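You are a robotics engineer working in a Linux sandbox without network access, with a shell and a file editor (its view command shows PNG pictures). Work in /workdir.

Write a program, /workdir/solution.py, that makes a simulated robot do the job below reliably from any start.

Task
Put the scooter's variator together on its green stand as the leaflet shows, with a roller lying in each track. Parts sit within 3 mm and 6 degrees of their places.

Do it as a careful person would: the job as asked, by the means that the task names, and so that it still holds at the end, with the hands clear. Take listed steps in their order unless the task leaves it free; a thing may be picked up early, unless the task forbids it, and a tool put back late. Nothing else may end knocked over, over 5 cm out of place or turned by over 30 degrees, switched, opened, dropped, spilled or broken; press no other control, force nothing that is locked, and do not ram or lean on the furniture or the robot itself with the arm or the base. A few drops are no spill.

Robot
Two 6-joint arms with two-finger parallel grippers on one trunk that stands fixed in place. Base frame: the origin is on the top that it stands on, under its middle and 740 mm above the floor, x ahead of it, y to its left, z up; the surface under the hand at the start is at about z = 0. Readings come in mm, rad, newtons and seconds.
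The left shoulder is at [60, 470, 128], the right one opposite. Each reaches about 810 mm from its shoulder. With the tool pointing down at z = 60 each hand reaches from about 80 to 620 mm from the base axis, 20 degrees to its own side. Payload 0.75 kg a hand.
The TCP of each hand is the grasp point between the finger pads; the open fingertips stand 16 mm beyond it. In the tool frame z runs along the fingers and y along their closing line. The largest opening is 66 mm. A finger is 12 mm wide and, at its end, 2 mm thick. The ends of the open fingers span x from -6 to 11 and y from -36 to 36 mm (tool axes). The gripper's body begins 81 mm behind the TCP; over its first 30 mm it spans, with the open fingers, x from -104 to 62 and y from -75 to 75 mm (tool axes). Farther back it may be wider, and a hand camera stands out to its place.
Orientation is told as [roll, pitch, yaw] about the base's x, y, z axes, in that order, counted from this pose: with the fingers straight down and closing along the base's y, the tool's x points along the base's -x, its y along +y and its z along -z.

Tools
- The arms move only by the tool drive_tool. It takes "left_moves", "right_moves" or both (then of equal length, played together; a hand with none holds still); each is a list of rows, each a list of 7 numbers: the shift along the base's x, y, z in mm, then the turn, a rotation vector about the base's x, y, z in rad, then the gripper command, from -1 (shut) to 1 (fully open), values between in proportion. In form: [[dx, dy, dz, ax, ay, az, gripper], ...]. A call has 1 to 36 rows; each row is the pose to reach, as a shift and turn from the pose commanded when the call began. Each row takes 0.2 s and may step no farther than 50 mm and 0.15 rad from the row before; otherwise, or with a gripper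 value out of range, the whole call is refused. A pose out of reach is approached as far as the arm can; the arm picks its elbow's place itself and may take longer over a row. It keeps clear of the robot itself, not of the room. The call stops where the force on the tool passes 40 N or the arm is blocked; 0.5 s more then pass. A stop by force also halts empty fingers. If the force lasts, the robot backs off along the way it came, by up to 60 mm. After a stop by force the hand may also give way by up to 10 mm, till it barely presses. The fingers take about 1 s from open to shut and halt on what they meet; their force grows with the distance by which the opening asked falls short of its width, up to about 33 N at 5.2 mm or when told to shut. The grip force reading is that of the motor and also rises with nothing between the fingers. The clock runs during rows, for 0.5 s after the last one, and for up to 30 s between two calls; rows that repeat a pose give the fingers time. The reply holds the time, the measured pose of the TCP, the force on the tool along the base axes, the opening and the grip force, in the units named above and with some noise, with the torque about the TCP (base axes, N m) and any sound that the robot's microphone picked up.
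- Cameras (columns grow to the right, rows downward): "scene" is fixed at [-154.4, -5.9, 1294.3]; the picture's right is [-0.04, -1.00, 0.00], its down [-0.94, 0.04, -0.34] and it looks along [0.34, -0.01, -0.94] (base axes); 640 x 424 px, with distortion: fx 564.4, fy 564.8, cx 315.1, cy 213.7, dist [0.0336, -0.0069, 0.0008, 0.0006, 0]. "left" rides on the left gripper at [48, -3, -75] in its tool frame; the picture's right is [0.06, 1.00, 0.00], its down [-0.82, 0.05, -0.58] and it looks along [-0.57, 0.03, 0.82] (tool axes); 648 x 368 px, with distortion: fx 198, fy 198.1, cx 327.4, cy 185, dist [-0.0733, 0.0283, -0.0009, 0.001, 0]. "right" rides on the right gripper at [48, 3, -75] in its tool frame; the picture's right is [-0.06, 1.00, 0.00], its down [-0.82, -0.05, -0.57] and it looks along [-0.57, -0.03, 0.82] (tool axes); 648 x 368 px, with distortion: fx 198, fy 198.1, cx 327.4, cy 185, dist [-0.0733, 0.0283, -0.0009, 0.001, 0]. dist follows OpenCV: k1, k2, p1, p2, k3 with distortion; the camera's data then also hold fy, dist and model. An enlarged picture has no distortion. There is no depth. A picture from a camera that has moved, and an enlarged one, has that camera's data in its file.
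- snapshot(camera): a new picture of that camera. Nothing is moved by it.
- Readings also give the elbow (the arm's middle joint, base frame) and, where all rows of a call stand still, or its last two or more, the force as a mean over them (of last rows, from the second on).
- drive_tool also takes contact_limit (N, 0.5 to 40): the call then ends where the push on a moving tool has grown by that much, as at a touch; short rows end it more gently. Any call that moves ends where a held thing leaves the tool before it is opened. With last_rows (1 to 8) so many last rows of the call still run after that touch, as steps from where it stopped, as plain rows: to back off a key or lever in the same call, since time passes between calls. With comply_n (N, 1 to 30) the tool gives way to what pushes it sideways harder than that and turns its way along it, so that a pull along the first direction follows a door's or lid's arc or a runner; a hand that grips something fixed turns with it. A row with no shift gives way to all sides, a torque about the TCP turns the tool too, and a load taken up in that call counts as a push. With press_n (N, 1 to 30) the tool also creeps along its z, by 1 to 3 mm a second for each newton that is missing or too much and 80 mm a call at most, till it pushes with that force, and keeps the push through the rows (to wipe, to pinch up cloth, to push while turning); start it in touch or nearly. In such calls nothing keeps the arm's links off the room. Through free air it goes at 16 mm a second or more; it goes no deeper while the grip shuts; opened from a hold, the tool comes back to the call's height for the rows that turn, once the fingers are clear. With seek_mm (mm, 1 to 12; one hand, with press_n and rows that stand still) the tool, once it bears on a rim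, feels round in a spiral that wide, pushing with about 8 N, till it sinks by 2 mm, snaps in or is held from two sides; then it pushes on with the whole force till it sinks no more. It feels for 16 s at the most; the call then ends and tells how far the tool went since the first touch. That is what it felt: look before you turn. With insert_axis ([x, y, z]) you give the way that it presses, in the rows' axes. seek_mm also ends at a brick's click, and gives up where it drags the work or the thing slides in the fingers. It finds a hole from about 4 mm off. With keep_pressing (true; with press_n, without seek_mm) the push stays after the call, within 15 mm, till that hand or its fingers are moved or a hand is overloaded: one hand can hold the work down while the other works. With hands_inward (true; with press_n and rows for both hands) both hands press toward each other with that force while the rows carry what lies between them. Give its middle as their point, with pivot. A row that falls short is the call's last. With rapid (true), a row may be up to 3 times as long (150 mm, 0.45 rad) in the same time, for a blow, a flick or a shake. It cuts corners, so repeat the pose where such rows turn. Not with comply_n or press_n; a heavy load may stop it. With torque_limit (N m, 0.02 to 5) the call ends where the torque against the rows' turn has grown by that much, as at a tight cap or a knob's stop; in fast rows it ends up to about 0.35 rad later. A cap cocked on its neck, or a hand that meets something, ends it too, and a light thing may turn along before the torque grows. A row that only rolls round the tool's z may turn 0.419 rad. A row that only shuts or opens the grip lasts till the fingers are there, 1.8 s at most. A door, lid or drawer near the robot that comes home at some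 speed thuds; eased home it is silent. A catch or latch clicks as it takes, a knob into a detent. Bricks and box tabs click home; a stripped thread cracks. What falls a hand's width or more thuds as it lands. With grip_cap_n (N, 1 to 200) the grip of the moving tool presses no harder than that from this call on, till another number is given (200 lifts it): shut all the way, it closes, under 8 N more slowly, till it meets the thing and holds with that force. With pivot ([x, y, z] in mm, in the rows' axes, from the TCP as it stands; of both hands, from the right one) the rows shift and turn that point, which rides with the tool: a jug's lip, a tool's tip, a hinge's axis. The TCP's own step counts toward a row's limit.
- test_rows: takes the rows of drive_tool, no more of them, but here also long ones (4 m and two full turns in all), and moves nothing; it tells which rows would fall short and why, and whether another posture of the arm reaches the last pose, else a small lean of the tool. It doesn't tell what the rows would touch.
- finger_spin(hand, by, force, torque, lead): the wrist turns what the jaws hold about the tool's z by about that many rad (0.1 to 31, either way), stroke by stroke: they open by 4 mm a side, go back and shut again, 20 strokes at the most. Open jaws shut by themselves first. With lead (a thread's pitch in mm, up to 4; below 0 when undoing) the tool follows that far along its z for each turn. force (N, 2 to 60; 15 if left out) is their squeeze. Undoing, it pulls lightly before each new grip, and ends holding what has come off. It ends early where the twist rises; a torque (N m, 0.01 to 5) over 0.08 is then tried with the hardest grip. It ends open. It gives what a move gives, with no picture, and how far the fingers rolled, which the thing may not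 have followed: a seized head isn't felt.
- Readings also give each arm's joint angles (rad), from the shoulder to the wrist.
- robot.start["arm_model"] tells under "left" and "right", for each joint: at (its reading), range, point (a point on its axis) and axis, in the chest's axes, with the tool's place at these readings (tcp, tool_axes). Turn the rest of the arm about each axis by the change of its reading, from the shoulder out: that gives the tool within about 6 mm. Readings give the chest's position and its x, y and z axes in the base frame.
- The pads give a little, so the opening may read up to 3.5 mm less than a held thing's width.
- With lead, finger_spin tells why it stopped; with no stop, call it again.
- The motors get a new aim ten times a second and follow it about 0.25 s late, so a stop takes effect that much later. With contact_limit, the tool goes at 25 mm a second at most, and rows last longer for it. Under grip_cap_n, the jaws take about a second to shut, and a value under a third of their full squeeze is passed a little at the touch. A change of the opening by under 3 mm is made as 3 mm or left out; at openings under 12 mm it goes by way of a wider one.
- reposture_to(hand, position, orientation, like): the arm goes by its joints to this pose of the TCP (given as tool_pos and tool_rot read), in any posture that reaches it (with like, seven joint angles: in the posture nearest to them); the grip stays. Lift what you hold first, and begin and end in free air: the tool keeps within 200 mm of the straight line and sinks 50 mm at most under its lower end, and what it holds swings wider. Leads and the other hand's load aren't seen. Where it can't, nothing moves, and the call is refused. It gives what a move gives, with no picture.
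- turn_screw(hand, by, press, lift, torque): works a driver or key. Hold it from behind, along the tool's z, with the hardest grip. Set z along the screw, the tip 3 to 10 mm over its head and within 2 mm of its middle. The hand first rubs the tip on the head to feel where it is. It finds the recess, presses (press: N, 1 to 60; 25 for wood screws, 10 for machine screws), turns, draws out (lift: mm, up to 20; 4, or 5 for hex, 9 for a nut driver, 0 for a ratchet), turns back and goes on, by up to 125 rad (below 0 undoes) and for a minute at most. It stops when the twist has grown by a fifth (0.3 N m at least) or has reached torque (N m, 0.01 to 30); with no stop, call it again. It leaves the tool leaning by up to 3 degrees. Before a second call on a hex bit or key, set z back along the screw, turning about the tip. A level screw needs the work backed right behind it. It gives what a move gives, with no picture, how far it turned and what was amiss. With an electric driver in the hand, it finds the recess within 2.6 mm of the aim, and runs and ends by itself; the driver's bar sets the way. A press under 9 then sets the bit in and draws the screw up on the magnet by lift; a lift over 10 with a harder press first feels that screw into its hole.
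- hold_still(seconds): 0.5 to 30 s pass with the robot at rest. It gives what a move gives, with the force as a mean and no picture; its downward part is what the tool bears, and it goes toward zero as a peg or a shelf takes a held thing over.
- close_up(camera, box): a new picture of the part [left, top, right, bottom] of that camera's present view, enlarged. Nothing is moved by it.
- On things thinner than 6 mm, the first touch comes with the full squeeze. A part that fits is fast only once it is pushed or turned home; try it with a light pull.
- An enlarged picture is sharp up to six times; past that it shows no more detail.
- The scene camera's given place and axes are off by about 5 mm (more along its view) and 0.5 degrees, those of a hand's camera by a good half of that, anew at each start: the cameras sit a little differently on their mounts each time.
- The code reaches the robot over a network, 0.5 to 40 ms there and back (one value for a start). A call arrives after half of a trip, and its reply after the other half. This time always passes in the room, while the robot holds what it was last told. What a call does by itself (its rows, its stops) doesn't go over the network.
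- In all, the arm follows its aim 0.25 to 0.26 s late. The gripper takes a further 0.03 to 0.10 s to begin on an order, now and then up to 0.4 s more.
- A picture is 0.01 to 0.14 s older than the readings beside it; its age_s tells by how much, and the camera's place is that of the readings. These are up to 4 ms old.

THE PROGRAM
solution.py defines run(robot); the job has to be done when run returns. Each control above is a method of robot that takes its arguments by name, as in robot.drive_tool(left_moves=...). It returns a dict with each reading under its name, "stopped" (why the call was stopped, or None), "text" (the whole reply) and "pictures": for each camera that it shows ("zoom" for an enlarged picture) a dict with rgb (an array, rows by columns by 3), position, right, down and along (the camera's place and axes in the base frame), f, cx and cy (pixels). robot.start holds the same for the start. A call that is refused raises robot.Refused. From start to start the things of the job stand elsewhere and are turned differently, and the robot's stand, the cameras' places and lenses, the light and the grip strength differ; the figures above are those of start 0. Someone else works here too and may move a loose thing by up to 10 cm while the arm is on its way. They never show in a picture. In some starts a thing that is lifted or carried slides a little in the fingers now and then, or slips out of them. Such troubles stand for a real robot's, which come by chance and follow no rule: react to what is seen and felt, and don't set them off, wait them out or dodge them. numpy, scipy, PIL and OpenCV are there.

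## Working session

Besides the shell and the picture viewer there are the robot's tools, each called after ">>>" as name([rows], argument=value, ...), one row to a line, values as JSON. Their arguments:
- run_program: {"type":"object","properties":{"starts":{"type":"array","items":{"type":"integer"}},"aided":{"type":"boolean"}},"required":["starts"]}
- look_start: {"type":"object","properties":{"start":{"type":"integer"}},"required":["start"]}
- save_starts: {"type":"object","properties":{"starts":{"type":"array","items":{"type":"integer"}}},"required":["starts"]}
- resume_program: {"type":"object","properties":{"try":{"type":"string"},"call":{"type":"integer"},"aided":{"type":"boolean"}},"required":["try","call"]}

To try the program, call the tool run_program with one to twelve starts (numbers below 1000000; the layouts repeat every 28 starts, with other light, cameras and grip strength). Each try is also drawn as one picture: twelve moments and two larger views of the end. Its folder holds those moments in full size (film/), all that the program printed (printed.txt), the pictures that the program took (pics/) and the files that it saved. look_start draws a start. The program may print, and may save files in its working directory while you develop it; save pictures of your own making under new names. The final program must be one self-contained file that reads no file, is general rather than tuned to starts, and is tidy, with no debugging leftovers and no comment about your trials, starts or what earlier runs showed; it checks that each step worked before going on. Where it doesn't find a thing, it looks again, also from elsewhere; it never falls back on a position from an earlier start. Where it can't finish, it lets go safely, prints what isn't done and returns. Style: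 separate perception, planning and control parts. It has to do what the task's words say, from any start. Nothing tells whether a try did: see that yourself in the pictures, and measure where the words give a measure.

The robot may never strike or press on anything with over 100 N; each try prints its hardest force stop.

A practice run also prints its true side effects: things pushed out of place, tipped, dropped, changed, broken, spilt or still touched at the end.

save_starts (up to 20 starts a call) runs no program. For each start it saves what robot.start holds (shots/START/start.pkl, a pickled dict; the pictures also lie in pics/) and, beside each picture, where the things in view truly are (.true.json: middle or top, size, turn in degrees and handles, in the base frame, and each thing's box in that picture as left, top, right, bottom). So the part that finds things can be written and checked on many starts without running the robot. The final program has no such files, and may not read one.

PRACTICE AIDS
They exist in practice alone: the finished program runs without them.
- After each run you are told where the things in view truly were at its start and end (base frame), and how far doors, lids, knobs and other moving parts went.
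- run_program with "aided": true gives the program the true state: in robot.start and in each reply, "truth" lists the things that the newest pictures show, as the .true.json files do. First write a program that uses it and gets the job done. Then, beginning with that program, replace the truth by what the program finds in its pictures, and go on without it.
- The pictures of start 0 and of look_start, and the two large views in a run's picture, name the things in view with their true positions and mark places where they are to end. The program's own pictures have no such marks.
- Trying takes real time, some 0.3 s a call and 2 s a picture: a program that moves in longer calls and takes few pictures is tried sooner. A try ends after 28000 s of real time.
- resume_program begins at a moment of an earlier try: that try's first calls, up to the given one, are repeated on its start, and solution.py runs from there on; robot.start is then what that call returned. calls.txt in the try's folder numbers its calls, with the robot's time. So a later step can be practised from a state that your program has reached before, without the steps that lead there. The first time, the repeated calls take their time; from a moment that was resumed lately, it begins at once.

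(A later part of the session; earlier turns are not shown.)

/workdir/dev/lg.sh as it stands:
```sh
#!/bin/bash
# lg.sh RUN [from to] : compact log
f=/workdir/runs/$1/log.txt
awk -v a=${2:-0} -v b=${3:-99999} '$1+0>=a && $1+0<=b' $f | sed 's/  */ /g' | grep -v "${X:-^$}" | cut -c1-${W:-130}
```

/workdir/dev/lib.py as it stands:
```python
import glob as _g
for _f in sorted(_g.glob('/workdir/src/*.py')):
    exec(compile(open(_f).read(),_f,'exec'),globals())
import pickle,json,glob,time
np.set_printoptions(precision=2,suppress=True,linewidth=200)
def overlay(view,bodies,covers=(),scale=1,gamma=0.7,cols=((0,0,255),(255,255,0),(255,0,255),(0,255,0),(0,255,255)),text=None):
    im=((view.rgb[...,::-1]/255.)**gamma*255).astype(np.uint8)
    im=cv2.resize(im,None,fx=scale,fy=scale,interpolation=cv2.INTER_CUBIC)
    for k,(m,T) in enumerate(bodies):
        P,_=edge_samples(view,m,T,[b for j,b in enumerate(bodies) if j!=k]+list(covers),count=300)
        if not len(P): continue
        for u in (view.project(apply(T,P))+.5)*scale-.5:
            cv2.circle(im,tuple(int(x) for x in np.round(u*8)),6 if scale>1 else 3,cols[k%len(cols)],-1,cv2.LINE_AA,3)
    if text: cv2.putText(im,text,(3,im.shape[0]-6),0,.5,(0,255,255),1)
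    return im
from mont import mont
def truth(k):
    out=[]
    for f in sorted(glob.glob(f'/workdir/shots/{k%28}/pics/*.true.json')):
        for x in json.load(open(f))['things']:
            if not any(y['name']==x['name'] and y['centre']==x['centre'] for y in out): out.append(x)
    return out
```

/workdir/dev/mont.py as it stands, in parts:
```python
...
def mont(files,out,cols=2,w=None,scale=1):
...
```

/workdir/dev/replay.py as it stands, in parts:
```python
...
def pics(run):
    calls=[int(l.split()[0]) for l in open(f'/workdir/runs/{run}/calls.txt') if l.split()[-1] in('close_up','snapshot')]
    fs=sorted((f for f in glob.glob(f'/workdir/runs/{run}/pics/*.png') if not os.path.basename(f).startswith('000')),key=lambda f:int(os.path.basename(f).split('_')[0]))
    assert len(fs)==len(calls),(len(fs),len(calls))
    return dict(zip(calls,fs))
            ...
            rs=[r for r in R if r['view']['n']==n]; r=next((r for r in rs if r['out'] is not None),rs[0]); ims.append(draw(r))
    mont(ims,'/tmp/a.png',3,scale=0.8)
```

>>> run_program(starts=[1,2,3,4,5,10,14,18])

```text
start 1: the program ran to its end; ended at 376 s after 258 calls; force stops 0; side effects: none; picture: runs/024_start1/film.png
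truly, at the start (base frame, mm): pulley boss middle [136.0, -41.0, 19.0], turned -134.0 degrees; roller weight middle [308.0, -76.0, 18.0], turned -45.0 degrees; roller weight middle [122.0, 36.0, 9.0], turned -18.0 degrees; roller weight middle [331.0, 91.0, 18.0], turned 0.0 degrees; roller weight middle [102.0, -85.0, 9.0], turned -157.0 degrees; roller weight middle [51.0, -103.0, 9.0], turned -172.0 degrees; roller weight middle [290.0, 68.0, 18.0], turned -34.0 degrees; slide piece middle [342.0, -4.0, 17.0], turned 112.0 degrees; slide piece middle [426.0, 105.0, 17.0], turned -126.0 degrees; slide piece middle [458.0, 44.0, 17.0], turned -104.0 degrees; ramp plate middle [310.0, -395.0, 23.0], turned -90.0 degrees; thrust collar middle [464.0, -75.0, 13.0], turned 69.0 degrees; variator pulley middle [325.0, -180.0, 47.0], turned -90.0 degrees; variator job board middle [340.0, -180.0, 15.0], turned -90.0 degrees; leaflet middle [603.0, -186.0, 133.0], turned -91.0 degrees
truly, at the end (base frame, mm): pulley boss middle [327.0, -178.0, 44.0], turned -155.0 degrees; roller weight middle [307.0, -74.0, 18.0], turned -45.0 degrees; roller weight middle [122.0, 36.0, 9.0], turned -18.0 degrees; roller weight middle [330.0, 92.0, 18.0], turned 0.0 degrees; roller weight middle [325.0, -306.0, 18.0], turned -178.0 degrees; roller weight middle [358.0, -178.0, 58.0], turned -161.0 degrees; roller weight middle [289.0, 70.0, 18.0], turned -34.0 degrees; slide piece middle [343.0, -3.0, 17.0], turned 112.0 degrees; slide piece middle [427.0, 106.0, 17.0], turned -126.0 degrees; slide piece middle [459.0, 45.0, 17.0], turned -104.0 degrees; ramp plate middle [311.0, -394.0, 23.0], turned -90.0 degrees; thrust collar middle [465.0, -74.0, 13.0], turned 69.0 degrees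; variator pulley middle [326.0, -178.0, 47.0], turned -90.0 degrees; variator job board middle [341.0, -179.0, 15.0], turned -90.0 degrees; yellow cloth middle [304.0, -678.0, 20.0], its own corners [[371.0, -580.0, 1.0], [299.0, -641.0, 1.0], [166.0, -679.0, 1.0], [406.0, -753.0, 1.0]], 32% lying open; leaflet middle [603.0, -186.0, 133.0], turned -91.0 degrees
Setback: the held thing left the tool (injected)
Setback: the right hand does not settle where it should
Setback: the right hand does not settle where it should
Setback: the right hand does not settle where it should
Setback: the right hand does not settle where it should
Setback: the right hand does not settle where it should
Not done; still to be fitted: roller, roller, roller, roller, roller, roller, slide, slide, slide, plate, collar

start 2: the program ran to its end; ended at 1076 s after 772 calls; force stops 0; side effects: none; picture: runs/024_start2/film.png
truly, at the start (base frame, mm): pulley boss middle [247.0, -225.0, 28.0], turned 72.0 degrees; roller weight middle [71.0, 18.0, 9.0], turned 20.0 degrees; roller weight middle [105.0, -125.0, 9.0], turned 68.0 degrees; roller weight middle [225.0, 183.0, 18.0], turned -136.0 degrees; roller weight middle [106.0, 147.0, 9.0], turned 124.0 degrees; roller weight middle [84.0, -68.0, 9.0], turned 67.0 degrees; roller weight middle [188.0, 205.0, 18.0], turned 95.0 degrees; slide piece middle [293.0, 40.0, 17.0], turned 75.0 degrees; slide piece middle [319.0, 135.0, 17.0], turned 61.0 degrees; slide piece middle [413.0, 98.0, 17.0], turned 121.0 degrees; ramp plate middle [260.0, -295.0, 23.0], turned -90.0 degrees; thrust collar middle [385.0, 39.0, 13.0], turned -3.0 degrees; variator pulley middle [275.0, -80.0, 47.0], turned -90.0 degrees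; variator job board middle [290.0, -80.0, 15.0], turned -90.0 degrees; leaflet middle [566.0, -54.0, 133.0], turned -91.0 degrees
truly, at the end (base frame, mm): pulley boss middle [275.0, -80.0, 44.0], turned 68.0 degrees; roller weight middle [263.0, -58.0, 54.0], turned 120.0 degrees; roller weight middle [299.0, -80.0, 54.0], turned 0.0 degrees; roller weight middle [262.0, -101.0, 54.0], turned -120.0 degrees; roller weight middle [250.0, -80.0, 54.0], turned 0.0 degrees; roller weight middle [287.0, -58.0, 54.0], turned 60.0 degrees; roller weight middle [270.0, -97.0, 70.0], turned -111.0 degrees; slide piece middle [293.0, 40.0, 17.0], turned 75.0 degrees; slide piece middle [319.0, 135.0, 17.0], turned 61.0 degrees; slide piece middle [413.0, 98.0, 17.0], turned 121.0 degrees; ramp plate middle [260.0, -295.0, 23.0], turned -90.0 degrees; thrust collar middle [385.0, 39.0, 13.0], turned -3.0 degrees; yellow cloth middle [254.0, -577.0, 20.0], its own corners [[322.0, -480.0, 1.0], [249.0, -541.0, 1.0], [116.0, -579.0, 1.0], [356.0, -653.0, 1.0]], 32% lying open; variator pulley middle [275.0, -80.0, 47.0], turned -90.0 degrees; variator job board middle [290.0, -80.0, 15.0], turned -90.0 degrees
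Setback: the held thing left the tool (injected)
Setback: the held thing left the tool (injected)
Setback: the roller does not go in
Setback: the roller does not go in
Setback: the roller does not go in
Setback: the held thing left the tool (injected)
Not done; still to be fitted: roller, roller, slide, slide, slide, plate, collar

start 3: the program ran to its end; ended at 913 s after 686 calls; force stops 0; side effects: none; picture: runs/024_start3/film.png
truly, at the start (base frame, mm): pulley boss middle [149.0, -111.0, 19.0], turned -71.0 degrees; roller weight middle [282.0, -313.0, 18.0], turned 131.0 degrees; roller weight middle [190.0, -1.0, 9.0], turned -121.0 degrees; roller weight middle [284.0, 82.0, 18.0], turned -153.0 degrees; roller weight middle [226.0, -121.0, 18.0], turned -137.0 degrees; roller weight middle [223.0, -228.0, 18.0], turned 148.0 degrees; roller weight middle [207.0, 85.0, 18.0], turned -60.0 degrees; slide piece middle [440.0, -68.0, 17.0], turned -167.0 degrees; slide piece middle [455.0, 84.0, 17.0], turned 25.0 degrees; slide piece middle [362.0, 99.0, 17.0], turned 42.0 degrees; ramp plate middle [310.0, -395.0, 23.0], turned -90.0 degrees; thrust collar middle [445.0, -103.0, 13.0], turned -6.0 degrees; variator pulley middle [325.0, -180.0, 47.0], turned -90.0 degrees; variator job board middle [340.0, -180.0, 15.0], turned -90.0 degrees; leaflet middle [619.0, -142.0, 133.0], turned -88.0 degrees
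truly, at the end (base frame, mm): pulley boss middle [324.0, -183.0, 44.0], turned -105.0 degrees; roller weight middle [348.0, -183.0, 54.0], turned 180.0 degrees; roller weight middle [300.0, -183.0, 54.0], turned -180.0 degrees; roller weight middle [335.0, -203.0, 58.0], turned -14.0 degrees; roller weight middle [312.0, -161.0, 54.0], turned -60.0 degrees; roller weight middle [335.0, -162.0, 54.0], turned -120.0 degrees; roller weight middle [309.0, -208.0, 58.0], turned -101.0 degrees; slide piece middle [439.0, -69.0, 17.0], turned -167.0 degrees; slide piece middle [454.0, 83.0, 17.0], turned 25.0 degrees; slide piece middle [361.0, 98.0, 17.0], turned 42.0 degrees; ramp plate middle [309.0, -396.0, 23.0], turned -90.0 degrees; thrust collar middle [444.0, -104.0, 13.0], turned -5.0 degrees; variator pulley middle [323.0, -183.0, 47.0], turned -90.0 degrees; variator job board middle [339.0, -181.0, 15.0], turned -90.0 degrees; yellow cloth middle [304.0, -678.0, 20.0], its own corners [[371.0, -580.0, 1.0], [299.0, -641.0, 1.0], [166.0, -679.0, 1.0], [406.0, -753.0, 1.0]], 32% lying open; leaflet middle [619.0, -142.0, 133.0], turned -88.0 degrees
Setback: the held thing left the tool (injected)
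Setback: the right hand does not settle where it should
Setback: the right hand does not settle where it should
Setback: the right hand does not settle where it should
Setback: the right hand does not settle where it should
Setback: the held thing left the tool (injected)
Not done; still to be fitted: roller, roller, slide, slide, slide, plate, collar

start 4: the program ran to its end; ended at 554 s after 405 calls; force stops 0; side effects: none; picture: runs/024_start4/film.png
truly, at the start (base frame, mm): pulley boss middle [160.0, -240.0, 19.0], turned 133.0 degrees; roller weight middle [217.0, -319.0, 18.0], turned -115.0 degrees; roller weight middle [158.0, 5.0, 9.0], turned 89.0 degrees; roller weight middle [235.0, 107.0, 18.0], turned -48.0 degrees; roller weight middle [155.0, 51.0, 9.0], turned -112.0 degrees; roller weight middle [110.0, -177.0, 9.0], turned -31.0 degrees; roller weight middle [347.0, 97.0, 18.0], turned -168.0 degrees; slide piece middle [436.0, -140.0, 17.0], turned 82.0 degrees; slide piece middle [458.0, 64.0, 17.0], turned 40.0 degrees; slide piece middle [361.0, 70.0, 17.0], turned -15.0 degrees; ramp plate middle [310.0, -395.0, 23.0], turned -90.0 degrees; thrust collar middle [434.0, -365.0, 13.0], turned -117.0 degrees; variator pulley middle [325.0, -180.0, 47.0], turned -90.0 degrees; variator job board middle [340.0, -180.0, 15.0], turned -90.0 degrees; leaflet middle [605.0, -207.0, 133.0], turned -89.0 degrees
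truly, at the end (base frame, mm): roller weight middle [350.0, -180.0, 54.0], turned 0.0 degrees; roller weight middle [312.0, -158.0, 54.0], turned 120.0 degrees; roller weight middle [313.0, -201.0, 54.0], turned 61.0 degrees; roller weight middle [338.0, -201.0, 54.0], turned 120.0 degrees; slide piece middle [356.0, -162.0, 62.0], turned 30.0 degrees; slide piece middle [325.0, -215.0, 62.0], turned -90.0 degrees; slide piece middle [294.0, -162.0, 62.0], turned 149.0 degrees; ramp plate middle [325.0, -180.0, 69.0], turned -90.0 degrees; thrust collar middle [325.0, -180.0, 78.0], turned -95.0 degrees; variator pulley middle [325.0, -180.0, 47.0], turned -90.0 degrees; variator job board middle [340.0, -180.0, 15.0], turned -90.0 degrees; yellow cloth middle [304.0, -677.0, 20.0], its own corners [[372.0, -580.0, 1.0], [300.0, -641.0, 1.0], [166.0, -679.0, 1.0], [406.0, -753.0, 1.0]], 32% lying open; leaflet middle [605.0, -207.0, 133.0], turned -89.0 degrees
Setback: a roller is not where it was
Setback: the held thing left the tool (injected)
Setback: the held thing left the tool (injected)
Setback: the held thing left the tool (injected)
The variator is put together.

start 5: the program ran to its end; ended at 650 s after 433 calls; force stops 0; side effects: none; picture: runs/024_start5/film.png
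truly, at the start (base frame, mm): pulley boss middle [207.0, -38.0, 28.0], turned -35.0 degrees; roller weight middle [207.0, -202.0, 18.0], turned 140.0 degrees; roller weight middle [253.0, 37.0, 18.0], turned 136.0 degrees; roller weight middle [355.0, 130.0, 18.0], turned 115.0 degrees; roller weight middle [155.0, -92.0, 9.0], turned -153.0 degrees; roller weight middle [164.0, 17.0, 9.0], turned -146.0 degrees; roller weight middle [173.0, 138.0, 7.0], turned -103.0 degrees; slide piece middle [429.0, -212.0, 17.0], turned 47.0 degrees; slide piece middle [405.0, 96.0, 17.0], turned -104.0 degrees; slide piece middle [358.0, 32.0, 17.0], turned 1.0 degrees; ramp plate middle [310.0, -345.0, 23.0], turned -90.0 degrees; thrust collar middle [420.0, -294.0, 13.0], turned 96.0 degrees; variator pulley middle [325.0, -130.0, 47.0], turned -90.0 degrees; variator job board middle [340.0, -130.0, 15.0], turned -90.0 degrees; leaflet middle [621.0, -134.0, 133.0], turned -87.0 degrees
truly, at the end (base frame, mm): pulley boss middle [325.0, -130.0, 44.0], turned -35.0 degrees; roller weight middle [350.0, -130.0, 54.0], turned 0.0 degrees; roller weight middle [313.0, -109.0, 54.0], turned 120.0 degrees; roller weight middle [337.0, -151.0, 54.0], turned 120.0 degrees; roller weight middle [301.0, -130.0, 54.0], turned -180.0 degrees; roller weight middle [313.0, -151.0, 54.0], turned -120.0 degrees; slide piece middle [356.0, -112.0, 62.0], turned 30.0 degrees; slide piece middle [325.0, -165.0, 62.0], turned -90.0 degrees; slide piece middle [294.0, -112.0, 62.0], turned 150.0 degrees; ramp plate middle [325.0, -129.0, 69.0], turned -90.0 degrees; thrust collar middle [325.0, -129.0, 78.0], turned 119.0 degrees; yellow cloth middle [304.0, -627.0, 20.0], its own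 corners [[372.0, -530.0, 1.0], [299.0, -591.0, 1.0], [166.0, -629.0, 1.0], [406.0, -703.0, 1.0]], 32% lying open; variator pulley middle [325.0, -130.0, 47.0], turned -90.0 degrees; variator job board middle [340.0, -130.0, 15.0], turned -90.0 degrees; leaflet middle [621.0, -134.0, 133.0], turned -87.0 degrees
Setback: a roller is not where it was
Setback: the held thing left the tool (injected)
Setback: the right arm was stopped: stopped in row 2 (right hand): the held thing left the tool; the commanded pose is now the measured one
Setback: the held thing left the tool (injected)
Setback: the held thing left the tool (injected)
The variator is put together.

start 10: the program ran to its end; ended at 579 s after 376 calls; force stops 0; side effects: none; picture: runs/024_start10/film.png
truly, at the start (base frame, mm): pulley boss middle [234.0, 63.0, 29.0], turned -94.0 degrees; roller weight middle [214.0, -59.0, 18.0], turned -48.0 degrees; roller weight middle [185.0, -1.0, 7.0], turned 122.0 degrees; roller weight middle [195.0, 212.0, 9.0], turned 65.0 degrees; roller weight middle [183.0, -164.0, 7.0], turned -57.0 degrees; roller weight middle [173.0, 159.0, 9.0], turned 18.0 degrees; roller weight middle [241.0, 196.0, 18.0], turned -59.0 degrees; slide piece middle [433.0, 39.0, 17.0], turned 151.0 degrees; slide piece middle [443.0, 209.0, 17.0], turned -158.0 degrees; slide piece middle [365.0, 149.0, 17.0], turned -122.0 degrees; ramp plate middle [310.0, -295.0, 23.0], turned -90.0 degrees; thrust collar middle [364.0, -221.0, 13.0], turned -173.0 degrees; yellow cloth middle [304.0, -578.0, 20.0], its own corners [[371.0, -480.0, 1.0], [299.0, -541.0, 1.0], [166.0, -579.0, 1.0], [406.0, -653.0, 1.0]], 32% lying open; variator pulley middle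 [325.0, -80.0, 47.0], turned -90.0 degrees; variator job board middle [340.0, -80.0, 15.0], turned -90.0 degrees
truly, at the end (base frame, mm): pulley boss middle [325.0, -79.0, 44.0], turned -84.0 degrees; roller weight middle [336.0, -59.0, 58.0], turned -136.0 degrees; roller weight middle [249.0, -210.0, 18.0], turned 54.0 degrees; roller weight middle [195.0, 212.0, 9.0], turned 65.0 degrees; roller weight middle [350.0, -80.0, 54.0], turned 0.0 degrees; roller weight middle [173.0, 159.0, 9.0], turned 18.0 degrees; roller weight middle [241.0, 196.0, 18.0], turned -59.0 degrees; slide piece middle [433.0, 39.0, 17.0], turned 151.0 degrees; slide piece middle [443.0, 209.0, 17.0], turned -158.0 degrees; slide piece middle [365.0, 149.0, 17.0], turned -122.0 degrees; ramp plate middle [310.0, -295.0, 23.0], turned -90.0 degrees; thrust collar middle [364.0, -221.0, 13.0], turned -173.0 degrees; yellow cloth middle [304.0, -578.0, 20.0], its own corners [[371.0, -480.0, 1.0], [299.0, -541.0, 1.0], [166.0, -579.0, 1.0], [406.0, -653.0, 1.0]], 32% lying open; variator pulley middle [325.0, -80.0, 47.0], turned -90.0 degrees; variator job board middle [340.0, -80.0, 15.0], turned -90.0 degrees
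Setback: the held thing left the tool (injected)
Setback: the held thing left the tool (injected)
Setback: a boss is not where it was
Setback: the held thing left the tool (injected)
Setback: the right hand does not settle where it should
Setback: the right hand does not settle where it should
Setback: the right hand does not settle where it should
Setback: the right hand does not settle where it should
Setback: the right hand does not settle where it should
Not done; still to be fitted: roller, roller, roller, roller, roller, slide, slide, slide, plate, collar

start 14: the program ran to its end; ended at 865 s after 630 calls; force stops 0; side effects: none; picture: runs/024_start14/film.png
truly, at the start (base frame, mm): pulley boss middle [155.0, -262.0, 19.0], turned 58.0 degrees; roller weight middle [183.0, -82.0, 9.0], turned 115.0 degrees; roller weight middle [126.0, 98.0, 9.0], turned -16.0 degrees; roller weight middle [280.0, 146.0, 18.0], turned -114.0 degrees; roller weight middle [185.0, 73.0, 9.0], turned 178.0 degrees; roller weight middle [315.0, 65.0, 18.0], turned -90.0 degrees; roller weight middle [342.0, 155.0, 18.0], turned 34.0 degrees; slide piece middle [451.0, -40.0, 17.0], turned -38.0 degrees; slide piece middle [442.0, 255.0, 8.0], turned -120.0 degrees; slide piece middle [484.0, 124.0, 6.0], turned -100.0 degrees; ramp plate middle [310.0, -345.0, 23.0], turned -90.0 degrees; thrust collar middle [410.0, -291.0, 13.0], turned 52.0 degrees; variator pulley middle [325.0, -130.0, 47.0], turned -90.0 degrees; variator job board middle [340.0, -130.0, 15.0], turned -90.0 degrees; leaflet middle [613.0, -152.0, 133.0], turned -87.0 degrees
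truly, at the end (base frame, mm): pulley boss middle [325.0, -130.0, 44.0], turned 54.0 degrees; roller weight middle [349.0, -131.0, 54.0], turned -1.0 degrees; roller weight middle [337.0, -109.0, 54.0], turned -120.0 degrees; roller weight middle [307.0, -160.0, 59.0], turned -92.0 degrees; roller weight middle [299.0, -131.0, 54.0], turned -180.0 degrees; roller weight middle [312.0, -109.0, 54.0], turned -60.0 degrees; roller weight middle [338.0, -154.0, 58.0], turned -153.0 degrees; slide piece middle [451.0, -40.0, 17.0], turned -38.0 degrees; slide piece middle [442.0, 255.0, 8.0], turned -120.0 degrees; slide piece middle [484.0, 124.0, 6.0], turned -100.0 degrees; ramp plate middle [310.0, -345.0, 23.0], turned -90.0 degrees; thrust collar middle [410.0, -291.0, 13.0], turned 52.0 degrees; yellow cloth middle [304.0, -627.0, 20.0], its own corners [[372.0, -530.0, 1.0], [299.0, -591.0, 1.0], [166.0, -629.0, 1.0], [406.0, -703.0, 1.0]], 32% lying open; variator pulley middle [324.0, -131.0, 47.0], turned -90.0 degrees; variator job board middle [340.0, -130.0, 15.0], turned -90.0 degrees; leaflet middle [613.0, -152.0, 133.0], turned -87.0 degrees
Setback: a roller is not where it was
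Setback: the held thing left the tool (injected)
Setback: the held thing left the tool (injected)
Setback: the right hand does not settle where it should
Setback: the right hand does not settle where it should
Setback: the right hand does not settle where it should
Setback: the held thing left the tool (injected)
Not done; still to be fitted: roller, roller, slide, slide, slide, plate, collar

start 18: the program ran to its end; ended at 671 s after 454 calls; force stops 0; side effects: none; picture: runs/024_start18/film.png
truly, at the start (base frame, mm): pulley boss middle [214.0, -93.0, 28.0], turned 89.0 degrees; roller weight middle [283.0, -29.0, 18.0], turned 115.0 degrees; roller weight middle [210.0, -245.0, 18.0], turned 158.0 degrees; roller weight middle [283.0, 67.0, 18.0], turned -38.0 degrees; roller weight middle [213.0, -3.0, 18.0], turned 121.0 degrees; roller weight middle [245.0, 47.0, 18.0], turned 87.0 degrees; roller weight middle [320.0, 102.0, 18.0], turned 138.0 degrees; slide piece middle [492.0, -86.0, 6.0], turned 177.0 degrees; slide piece middle [470.0, -1.0, 17.0], turned -153.0 degrees; slide piece middle [363.0, 65.0, 17.0], turned 85.0 degrees; ramp plate middle [310.0, -395.0, 23.0], turned -90.0 degrees; thrust collar middle [463.0, -331.0, 13.0], turned 145.0 degrees; variator pulley middle [325.0, -180.0, 47.0], turned -90.0 degrees; variator job board middle [340.0, -180.0, 15.0], turned -90.0 degrees; leaflet middle [611.0, -193.0, 133.0], turned -92.0 degrees
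truly, at the end (base frame, mm): pulley boss middle [325.0, -180.0, 44.0], turned 61.0 degrees; roller weight middle [313.0, -159.0, 54.0], turned 120.0 degrees; roller weight middle [350.0, -180.0, 54.0], turned 180.0 degrees; roller weight middle [312.0, -202.0, 54.0], turned -120.0 degrees; roller weight middle [337.0, -159.0, 54.0], turned 60.0 degrees; roller weight middle [300.0, -180.0, 54.0], turned 180.0 degrees; roller weight middle [337.0, -201.0, 54.0], turned -60.0 degrees; slide piece middle [356.0, -162.0, 62.0], turned 30.0 degrees; slide piece middle [325.0, -215.0, 62.0], turned -90.0 degrees; slide piece middle [295.0, -162.0, 62.0], turned 150.0 degrees; ramp plate middle [325.0, -179.0, 69.0], turned -91.0 degrees; thrust collar middle [325.0, -180.0, 78.0], turned 143.0 degrees; variator pulley middle [325.0, -180.0, 47.0], turned -90.0 degrees; variator job board middle [340.0, -180.0, 15.0], turned -90.0 degrees; yellow cloth middle [304.0, -677.0, 20.0], its own corners [[372.0, -580.0, 1.0], [300.0, -641.0, 1.0], [166.0, -679.0, 1.0], [406.0, -753.0, 1.0]], 32% lying open; leaflet middle [611.0, -193.0, 133.0], turned -92.0 degrees
Setback: the held thing left the tool (injected)
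Setback: the held thing left the tool (injected)
Setback: the held thing left the tool (injected)
The variator is put together.
```

```bash
cd /workdir; for r in 1 2 3 4 5 10 14 18; do echo == $r; grep -A60 "INJECT drop" runs/024_start$r/log.txt | grep "INJECT\|PRINT\|stuck\|hov .*,5[0-9]\.\|hov .*,[67][0-9]\." | sed 's/  */ /g' | cut -c1-140 | head -14; done
```

```text
== 1
 85 94 INJECT drop roller (25,-2,117)
 87 96 PRINT Setback: the held thing left the tool (injected)
133 158 PRINT Setback: the right hand does not settle where it should
163 208 PRINT Setback: the right hand does not settle where it should
== 2
181 234 INJECT drop roller (-11,-21,81)
183 236 PRINT Setback: the held thing left the tool (injected)
275 350 INJECT drop roller (-12,-20,72)
277 353 PRINT Setback: the held thing left the tool (injected)
767 1070 INJECT drop roller (-13,-20,110)
769 1072 PRINT Setback: the held thing left the tool (injected)
772 1076 PRINT Not done; still to be fitted: roller, roller, slide, slide, slide, plate, collar
== 3
174 226 INJECT drop roller (-13,-22,79)
176 228 PRINT Setback: the held thing left the tool (injected)
277 362 PRINT Setback: the right hand does not settle where it should
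681 906 INJECT drop roller (-13,-24,114)
683 908 PRINT Setback: the held thing left the tool (injected)
686 913 PRINT Not done; still to be fitted: roller, roller, slide, slide, slide, plate, collar
== 4
136 164 INJECT drop roller (-76,92,87)
138 166 PRINT Setback: the held thing left the tool (injected)
276 376 INJECT drop slide (-166,159,30)
278 378 PRINT Setback: the held thing left the tool (injected)
318 448 INJECT drop slide (-95,177,36)
320 450 PRINT Setback: the held thing left the tool (injected)
== 5
185 258 INJECT drop roller (35,-129,29)
187 260 PRINT Setback: the held thing left the tool (injected)
188 261 PRINT Setback: the right arm was stopped: stopped in row 2 (right hand): the held thing left the tool; the commanded pose is now the
204 285 INJECT drop roller (-3,-42,103)
206 288 PRINT Setback: the held thing left the tool (injected)
345 539 INJECT drop slide (-142,125,28)
347 541 PRINT Setback: the held thing left the tool (injected)
== 10
 56 52 INJECT drop boss (-70,116,79)
 58 54 PRINT Setback: the held thing left the tool (injected)
 88 95 INJECT drop boss (-196,61,40)
 90 97 PRINT Setback: the held thing left the tool (injected)
102 120 PRINT Setback: a boss is not where it was
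135 144 hov boss (-196,65,19) -> (-195.5,65.5,19.9) z(0.0,0.0,1.0) yaw -4 fit 0.84 816 col 0.80
201 262 INJECT drop roller (14,21,111)
203 264 PRINT Setback: the held thing left the tool (injected)
251 358 PRINT Setback: the right hand does not settle where it should
== 14
191 262 INJECT drop roller (-12,-22,112)
193 264 PRINT Setback: the held thing left the tool (injected)
277 373 INJECT drop roller (-12,-20,77)
279 376 PRINT Setback: the held thing left the tool (injected)
381 525 PRINT Setback: the right hand does not settle where it should
625 858 INJECT drop roller (-11,-22,107)
627 860 PRINT Setback: the held thing left the tool (injected)
630 865 PRINT Not done; still to be fitted: roller, roller, slide, slide, slide, plate, collar
== 18
139 167 INJECT drop roller (-39,72,98)
141 170 PRINT Setback: the held thing left the tool (injected)
151 180 hov roller (-63,58,28) -> (-62.4,58.4,29.0) z(-0.5,0.9,0.0) yaw 131 fit 0.91 378 col 0.97
204 264 INJECT drop roller (-6,-126,35)
206 266 PRINT Setback: the held thing left the tool (injected)
234 316 INJECT drop roller (4,-68,89)
236 318 PRINT Setback: the held thing left the tool (injected)
```

```bash
cd /workdir; n=$(grep "INJECT drop" runs/024_start1/log.txt | head -1 | awk '{print $1}'); dev/lg.sh 024_start1 $n $((n+50))
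```

```text
 85 94 INJECT drop roller (25,-2,117)
 87 96 PRINT Setback: the held thing left the tool (injected)
 92 102 grip 66.0 -> 65.5
 94 102 rec roller (39,23,14) -> None fit 0.48 357 col 0.23
 98 106 rec roller (23,29,14) -> None fit 0.34 451 col 0.00
105 111 rec roller (34,16,14) -> None fit 0.70 331 col 0.00
109 114 rec roller (35,20,14) -> (26.6,2.5,50.7) z(-0.1,-0.3,0.9) yaw 4 fit 0.69 518 col 0.62
110 114 PLAN roller right lean 0 open 25 cost 0.26 tips (-223,95,11) spot False way 1
111 119 down (-0.1,0.6,0.4) bias (0,1,-0,0,2,0)
112 119 hov roller (-223,95,8) -> (-222.8,92.2,8.6) z(-0.4,0.9,-0.0) yaw -20 fit 0.84 376 col 0.99
113 119 PLAN roller right lean 0 open 25 cost 0.05 tips (-223,92,12) spot False way 1
114 122 trim (0.00,-0.07,0.01)
114 122 align (0.1,-0.1,0.0) 0.6 (1.1,0.5,-0.0)
115 125 lower (0.3,-0.1,-0.8) z 10.8 F (0,0,-2)
116 126 grip 0.0 -> 12.9
118 131 down (0.4,-0.3,-0.5) bias (0,0,-0,-0,2,-0)
119 131 held roller d(0.0,0.1,-0.9) turn(-0.1,4.4,-0.2) w 12.9 best 0.87
120 131 pulley (-0.5,0.1,0.6) -0.0 0.83 587
121 134 down (4.7,1.6,8.9) bias (0,6,7,-0,0,-0)
122 134 held roller d(0.0,-0.0,-0.0) turn(0.1,-5.1,0.1) w 12.9 best 0.82
123 134 pulley (-0.4,0.1,0.4) -0.1 0.83 495
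124 136 down (2.8,1.0,9.4) bias (0,14,12,-0,-4,-0)
125 139 down (3.9,2.0,8.9) bias (0,15,12,-0,-5,-0)
126 141 down (4.0,2.1,8.7) bias (0,15,12,-0,-4,-0)
127 143 down (4.2,2.2,8.6) bias (0,15,12,-0,-3,-0)
128 146 down (4.5,1.0,8.2) bias (0,15,12,-0,-4,-0)
129 148 down (4.7,0.3,8.2) bias (0,15,12,-0,-5,-0)
130 150 down (5.2,-0.1,8.1) bias (0,15,12,-0,-7,-0)
131 153 down (5.7,0.2,8.1) bias (0,15,12,-0,-7,-0)
132 155 down (6.4,0.0,7.7) bias (0,15,12,-0,-5,-0)
133 158 down (6.2,-0.5,7.6) bias (0,15,12,-0,-6,-0)
133 158 PRINT Setback: the right hand does not settle where it should
```

```bash
cd /workdir/dev; export OMP_NUM_THREADS=1; cat > t_last.py <<'EOF'
from replay import *
ims=[]
for a in sys.argv[1:]:
    run,ns=a.split(':'); P=pics(run)
    for n in ns.split(','):
        k=min(P,key=lambda c:abs(c-int(n))); im=cv2.imread(P[k])[...,::-1].copy(); cv2.putText(im,f'{run} {k}',(5,15),0,0.55,(255,255,0),1); ims.append(im)
mont(ims,'/tmp/a.png',3,scale=0.8)
EOF
for r in 1 2 3 10 14; do echo == $r; grep " pulley\|rec roller" ../runs/024_start$r/log.txt | awk '{printf "%s:%s ", $1,$3}' | cut -c1-900; echo; done
```

```text
== 1
19:rec 20:rec 21:rec 22:rec 23:rec 24:rec 25:rec 34:rec 64:pulley 67:pulley 75:pulley 94:rec 98:rec 105:rec 109:rec 120:pulley 123:pulley 150:pulley 153:pulley 180:pulley 183:pulley 209:pulley 212:pulley 238:pulley 241:pulley 

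== 2
18:rec 19:rec 20:rec 21:rec 22:rec 23:rec 35:rec 53:rec 64:pulley 67:pulley 76:pulley 88:pulley 91:pulley 96:pulley 112:pulley 115:pulley 122:pulley 133:pulley 136:pulley 142:pulley 158:pulley 161:pulley 167:pulley 180:pulley 190:rec 191:rec 192:rec 196:rec 197:rec 198:rec 202:rec 206:rec 207:rec 208:rec 209:rec 233:rec 234:rec 235:rec 236:rec 237:rec 244:rec 252:rec 274:pulley 288:rec 289:rec 290:rec 291:rec 295:rec 296:rec 297:rec 301:rec 305:rec 306:rec 307:rec 331:rec 332:rec 333:rec 334:rec 335:rec 336:rec 343:rec 351:rec 373:pulley 376:pulley 384:pulley 392:pulley 404:pulley 421:rec 422:rec 423:rec 424:rec 428:rec 429:rec 430:rec 434:rec 438:rec 439:rec 440:rec 464:rec 465:rec 466:rec 467:rec 468:rec 469:rec 476:rec 484:rec 507:pulley 510:pulley 519:pulley 530:pulley 539:pulley 555:rec 556:rec 557:rec 561:rec 562:rec 563:rec 567:rec 571:rec 572:rec 573:rec 574:rec 598:rec 599:rec 6

== 3
19:rec 20:rec 21:rec 22:rec 23:rec 24:rec 37:rec 38:rec 43:rec 62:pulley 65:pulley 76:pulley 88:pulley 91:pulley 98:pulley 109:pulley 112:pulley 119:pulley 131:pulley 134:pulley 140:pulley 153:pulley 156:pulley 162:pulley 173:pulley 183:rec 184:rec 185:rec 186:rec 190:rec 191:rec 192:rec 193:rec 217:rec 218:rec 219:rec 220:rec 227:rec 231:rec 264:pulley 267:pulley 288:rec 289:rec 290:rec 291:rec 295:rec 296:rec 297:rec 298:rec 308:rec 323:rec 324:rec 325:rec 326:rec 333:rec 337:rec 338:rec 370:pulley 373:pulley 394:rec 395:rec 396:rec 397:rec 401:rec 402:rec 403:rec 404:rec 411:rec 415:rec 430:rec 431:rec 432:rec 433:rec 440:rec 444:rec 445:rec 476:pulley 479:pulley 500:rec 501:rec 502:rec 503:rec 507:rec 508:rec 509:rec 516:rec 520:rec 535:rec 536:rec 537:rec 538:rec 545:rec 549:rec 580:pulley 583:pulley 604:rec 605:rec 606:rec 607:rec 611:rec 612:rec 613:rec 623:rec 638:rec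 639:rec 640

== 10
20:rec 21:rec 22:rec 23:rec 24:rec 33:rec 144:pulley 147:pulley 156:pulley 181:pulley 184:pulley 192:pulley 210:rec 211:rec 238:pulley 241:pulley 268:pulley 271:pulley 297:pulley 300:pulley 327:pulley 330:pulley 356:pulley 359:pulley 

== 14
19:rec 20:rec 21:rec 22:rec 23:rec 33:rec 34:rec 56:rec 68:pulley 71:pulley 79:pulley 90:pulley 93:pulley 100:pulley 111:rec 124:pulley 127:pulley 134:pulley 147:pulley 150:pulley 158:pulley 169:pulley 172:pulley 180:pulley 200:rec 201:rec 202:rec 206:rec 207:rec 208:rec 209:rec 216:rec 234:rec 241:rec 245:rec 276:pulley 291:rec 292:rec 293:rec 297:rec 298:rec 299:rec 306:rec 324:rec 331:rec 332:rec 336:rec 368:pulley 371:pulley 392:rec 393:rec 394:rec 398:rec 399:rec 400:rec 401:rec 408:rec 409:rec 427:rec 434:rec 435:rec 439:rec 469:pulley 472:pulley 493:rec 494:rec 495:rec 499:rec 500:rec 501:rec 502:rec 509:rec 510:rec 528:rec 529:rec 536:rec 537:rec 541:rec 574:pulley 577:pulley 598:rec 599:rec 600:rec 604:rec 605:rec 606:rec 607:rec 608:rec 615:rec 
```

```bash
cd /workdir/dev; export OMP_NUM_THREADS=1; python t_last.py 024_start1:109,120 024_start2:190,274,373,670 024_start3:183,264,580 024_start10:238 024_start14:368,574
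```

```text
(no output)
```

View /tmp/a.png

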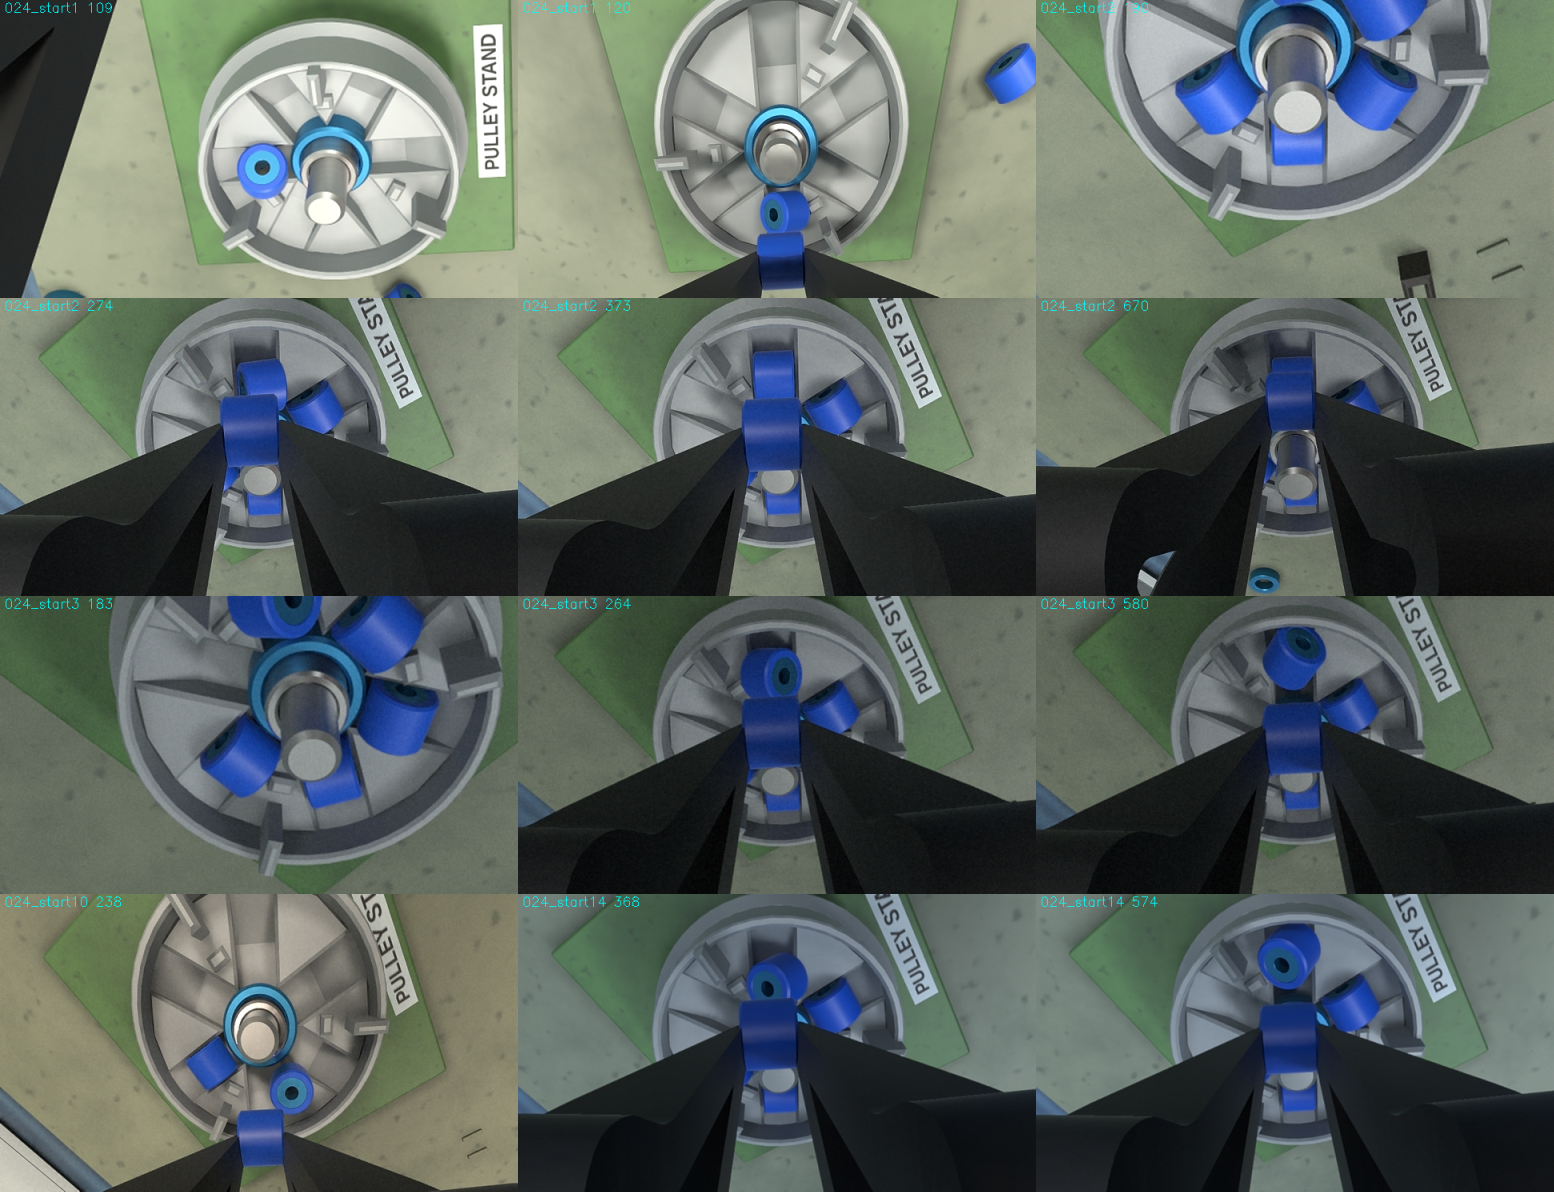

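```bash
cd /workdir; sed -n 36,192p src/c_vision.py; grep -n "^def \|^class \|^[A-Z_, ]* = " src/a_geometry.py; cat src/0_head.py; cat dev/ed.py
```

```text
    def points_at(self, pixels, height):
        """Where the rays through these pixels meet a level plane."""
        rays = self.rays(pixels) @ self.pose[:3, :3].T
        return self.pose[:3, 3] + rays * ((height - self.pose[2, 3]) / np.minimum(rays[:, 2], -1e-3))[:, None]

    def covers_with(self, bodies):
        return self.covers + [(mesh, inv(self.pose) @ place) for mesh, place in bodies]

    def inside(self, pixels, margin=3):
        return np.all((pixels >= margin) & (pixels <= self.size - 1 - margin), axis=-1)

    def sample(self, pixels, image=None):
        grid = np.asarray(pixels, np.float32)
        flat = grid.reshape(len(grid), -1, 2)
        image = self.smooth if image is None else image
        values = cv2.remap(image, flat, None, cv2.INTER_LINEAR, borderMode=cv2.BORDER_REPLICATE)
        return values.reshape(grid.shape[:-1] + image.shape[2:])

    def direction_maps(self, step):
        """How clearly an edge of each of eight directions runs near each cell of a coarser grid."""
        if step not in self.maps:
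            dx, dy = (cv2.Sobel(self.smooth, cv2.CV_32F, *d) / 8 for d in ((1, 0), (0, 1)))
            xx, yy, xy = (dx * dx).sum(2), (dy * dy).sum(2), (dx * dy).sum(2)
            strength = np.clip((np.sqrt(xx + yy) - 1.2) / 5, 0, 1)
            norm = np.hypot(xx - yy, 2 * xy) + 1e-6
            self.maps[step] = []
            for angle in np.arange(8) * np.pi / 4:
                agreement = np.maximum(((xx - yy) * np.cos(angle) + 2 * xy * np.sin(angle)) / norm, 0) ** 2
                spread = cv2.dilate((strength * agreement).astype(np.float32), np.ones((step | 1,) * 2, np.uint8))
                self.maps[step].append(cv2.GaussianBlur(spread, (0, 0), step / 2)[::step, ::step])
        return self.maps[step]


def hidden(points, bodies, slack=0.35):
    """Which points (camera frame) lie behind any of the (mesh, pose) bodies."""
    result = np.zeros(len(points), bool)
    distance = np.linalg.norm(points, axis=1)
    rays = points / distance[:, None]
    for mesh, place in bodies:
        along = rays @ place[:3, 3]
        near = np.nonzero(~result & (place[:3, 3] @ place[:3, 3] - along ** 2 < mesh.radius ** 2))[0]
        if not len(near):
            continue
        a, b, c = apply(place, mesh.vertices)[mesh.faces].transpose(1, 0, 2)
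        normals = mesh.normals @ place[:3, :3].T
        offset = np.einsum('ij,ij->i', normals, a)
        a, b, c, normals, offset = (v[offset < 0] for v in (a, b, c, normals, offset))
        within = np.ones((len(near), len(a)), bool)
        for p, q in ((a, b), (b, c), (c, a)):
            within &= rays[near].astype(np.float32) @ unit(np.cross(p, q)).T.astype(np.float32) <= 1e-6
        i, j = np.nonzero(within)
        i = near[i]
        depth = offset[j] / np.minimum(np.einsum('ij,ij->i', rays[i], normals[j]), -1e-9)
        result[i[(depth > 0) & (depth < distance[i] - slack)]] = True
    return result


def edge_samples(view, mesh, place, covers=(), count=400, outline_only=False):
    """Points on the mesh's visible edges and the edges' directions there, in the mesh's frame."""
    vertices = apply(place, mesh.vertices)
    facing = np.einsum('ij,ij->i', mesh.normals @ place[:3, :3].T, vertices[mesh.faces[:, 0]]) < 0
    first, second = facing[mesh.pairs.T]
    wanted = (first != second) | (mesh.sharp & first & (not outline_only))
    edges = mesh.edges[wanted & np.all(vertices[mesh.edges, 2] > 5, axis=1)]
    lengths = np.linalg.norm(np.diff(unit(vertices[edges]), axis=1)[:, 0], axis=1) * view.f[0]
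    total = np.cumsum(lengths)
    if not len(total):
        return np.zeros((0, 3)), np.zeros((0, 3))
    marks = np.arange(1, total[-1], max(2., total[-1] / (3 * count)))
    k = np.searchsorted(total, marks)
    a, b = mesh.vertices[edges[k].T]
    points = b + (a - b) * ((total[k] - marks) / np.maximum(lengths[k], 1e-9))[:, None]
    seen = apply(place, points)
    keep = np.nonzero(view.inside(view.project(seen)))[0]
    keep = keep[~hidden(seen[keep], [*covers, (mesh, place)])]
    return points[keep], unit(b - a)[keep]


def image_normals(view, place, points, tangents):
    pixels = view.project(apply(place, points))
    along = unit(view.project(apply(place, points + 0.05 * tangents)) - pixels)
    return pixels, along[:, ::-1] * [1, -1]


def nearest_edges(view, pixels, normals, reach, full=8.):
    """For each sample the offset along its normal to the likeliest edge, and that edge's weight."""
    line = pixels[:, None] + np.arange(-reach - 2, reach + 3)[:, None] * normals[:, None]
    along = (normals[:, ::-1] * [1, -1])[:, None]
    colours = sum(view.sample(line + t * along) for t in (-2, 0, 2)) / 3
    change = np.linalg.norm(colours[:, 2:] - colours[:, :-2], axis=2) / 2
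    left, middle, right = change[:, :-2], change[:, 1:-1], change[:, 2:]
    peak = (middle > left) & (middle >= right) & (middle > 1.6)
    fraction = 0.5 * (left - right) / np.minimum(left - 2 * middle + right, -1e-6)
    offsets = np.arange(-reach, reach + 1) + np.clip(fraction, -0.5, 0.5)
    weights = np.minimum(middle * peak / full, 1)
    best = np.arange(len(pixels)), np.argmax(weights * np.exp(-2 * (offsets / reach) ** 2), axis=1)
    return offsets[best], weights[best]


def search_shift(view, mesh, place, radius, covers=(), step=3, centre=(0, 0, 0), samples=None):
    """Swings the pose about the camera, by up to `radius` pixels, to where its edges fit best."""
    points, tangents = samples or edge_samples(view, mesh, place, covers, 120)
    if len(points) < 12:
        return place, 0.
    pixels, normals = image_normals(view, place, points, tangents)
    maps, n = view.direction_maps(step), int(radius // step)
    bins = np.round(np.arctan2(normals[:, 1], normals[:, 0]) * 8 / np.pi).astype(int) % 8
    total = np.zeros((2 * n + 1, 2 * n + 1), np.float32)
    height, width = maps[0].shape
    for (x, y), b in zip(np.round(pixels / step).astype(int).tolist(), bins):
        x0, x1, y0, y1 = max(x - n, 0), min(x + n + 1, width), max(y - n, 0), min(y + n + 1, height)
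        if x0 < x1 and y0 < y1:
            total[y0 - y + n:y1 - y + n, x0 - x + n:x1 - x + n] += maps[b][y0:y1, x0:x1]
    y, x = np.unravel_index(total.argmax(), total.shape)
    middle = apply(place, centre)
    aim = view.rays([view.project(middle) + np.array([x - n, y - n]) * step])[0]
    return pose(swing(middle, aim)) @ place, float(total.max()) / len(points)


Fit = namedtuple('Fit', 'pose score count')


def fit_shape(view, mesh, place, spread, covers=(), reaches=(8, 6, 5, 4, 3, 3), expected=None,
              count=400, outline_only=False):
    """Refines a pose (camera frame) on the picture's edges.

    `spread` is the covariance of the step (turn, shift; own frame) from the `expected` pose.
    The score is the share of the shape's visible edges that the picture confirms.
    """
    expected = place if expected is None else expected
    prior = np.linalg.inv(spread)
    full = 20. if outline_only else 8.
    for k, reach in enumerate(reaches):
        if k % 3 == 0:
            points, tangents = edge_samples(view, mesh, place, covers, count, outline_only)
            if len(points) < 12:
                return Fit(place, 0., len(points))
        pixels, normals = image_normals(view, place, points, tangents)
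        offsets, weights = nearest_edges(view, pixels, normals, reach, full)
        slope = np.stack([np.sum((view.project(apply(place, points + 1e-3 * e)) - pixels) * normals, 1)
                          for e in np.eye(3)], 1) / 1e-3
        jacobian = np.c_[np.cross(points, slope), slope]
        pull = prior @ pose_step(inv(expected) @ place)
        step = np.zeros(6)
        for _ in range(3):
            weighted = jacobian.T * weights / (1 + ((offsets - jacobian @ step) / (0.3 * reach)) ** 2)
            step = np.linalg.solve(weighted @ jacobian + prior, weighted @ offsets - pull)
        place = place @ step_pose(step)
    agreement = np.exp(-0.5 * ((offsets - jacobian @ step) / 0.8) ** 2)
    return Fit(place, float(np.mean(np.minimum(2.5 * weights, 1) * agreement)), len(points))


def spread_of(turn_degrees, shift_mm, axes=np.eye(3)):
    """A covariance for `fit_shape` from deviations along the given axes (columns, own frame)."""
    sigma = np.r_[np.radians(turn_degrees) * np.ones(3), shift_mm * np.ones(3)]
    both = np.kron(np.eye(2), axes)
    return both @ np.diag(sigma ** 2) @ both.T
5:X, Y, Z = np.eye(3)
8:def rot(vector):
12:def rot_z(angle):
16:def rotvec(matrix):
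20:def pose(matrix=np.eye(3), point=(0, 0, 0)):
26:def shift(x=0., y=0., z=0.):
30:def inv(a):
34:def apply(a, points):
38:def step_pose(step):
43:def pose_step(a):
47:def is_near(a, b, distance, angle):
52:def turned(a, matrix):
57:def levelled(a, point):
63:def unit(v):
67:def swing(a, b):
73:def angle_between(a, b):
77:def heading(v):
81:def wrap(angle):
85:def orthonormal(matrix):
90:class Mesh:
113:def lathe(profile, n=48, arc=None):
133:def tube(outer, inner, length, outer_bevel, inner_bevel):
139:def convex(points, turn=0.):
149:def block(xs, ys, zs, bevel=0., turn=0.):
"""Puts a scooter variator together on its stand: boss, six rollers, three slide pieces, ramp plate, collar."""
from collections import namedtuple
from itertools import islice, product

import cv2
import numpy as np
from scipy.spatial import ConvexHull
from scipy.spatial.transform import Rotation
def sub(f,a,b,n=1):
    f='/workdir/'+f; s=open(f).read(); assert s.count(a)>=1,(f,a[:60]); open(f,'w').write(s.replace(a,b,n))
def cut(f,start,end,new):
    f='/workdir/'+f; s=open(f).read(); i=s.index(start); j=s.index(end,i) if end else len(s); open(f,'w').write(s[:i]+new+s[j:])
```

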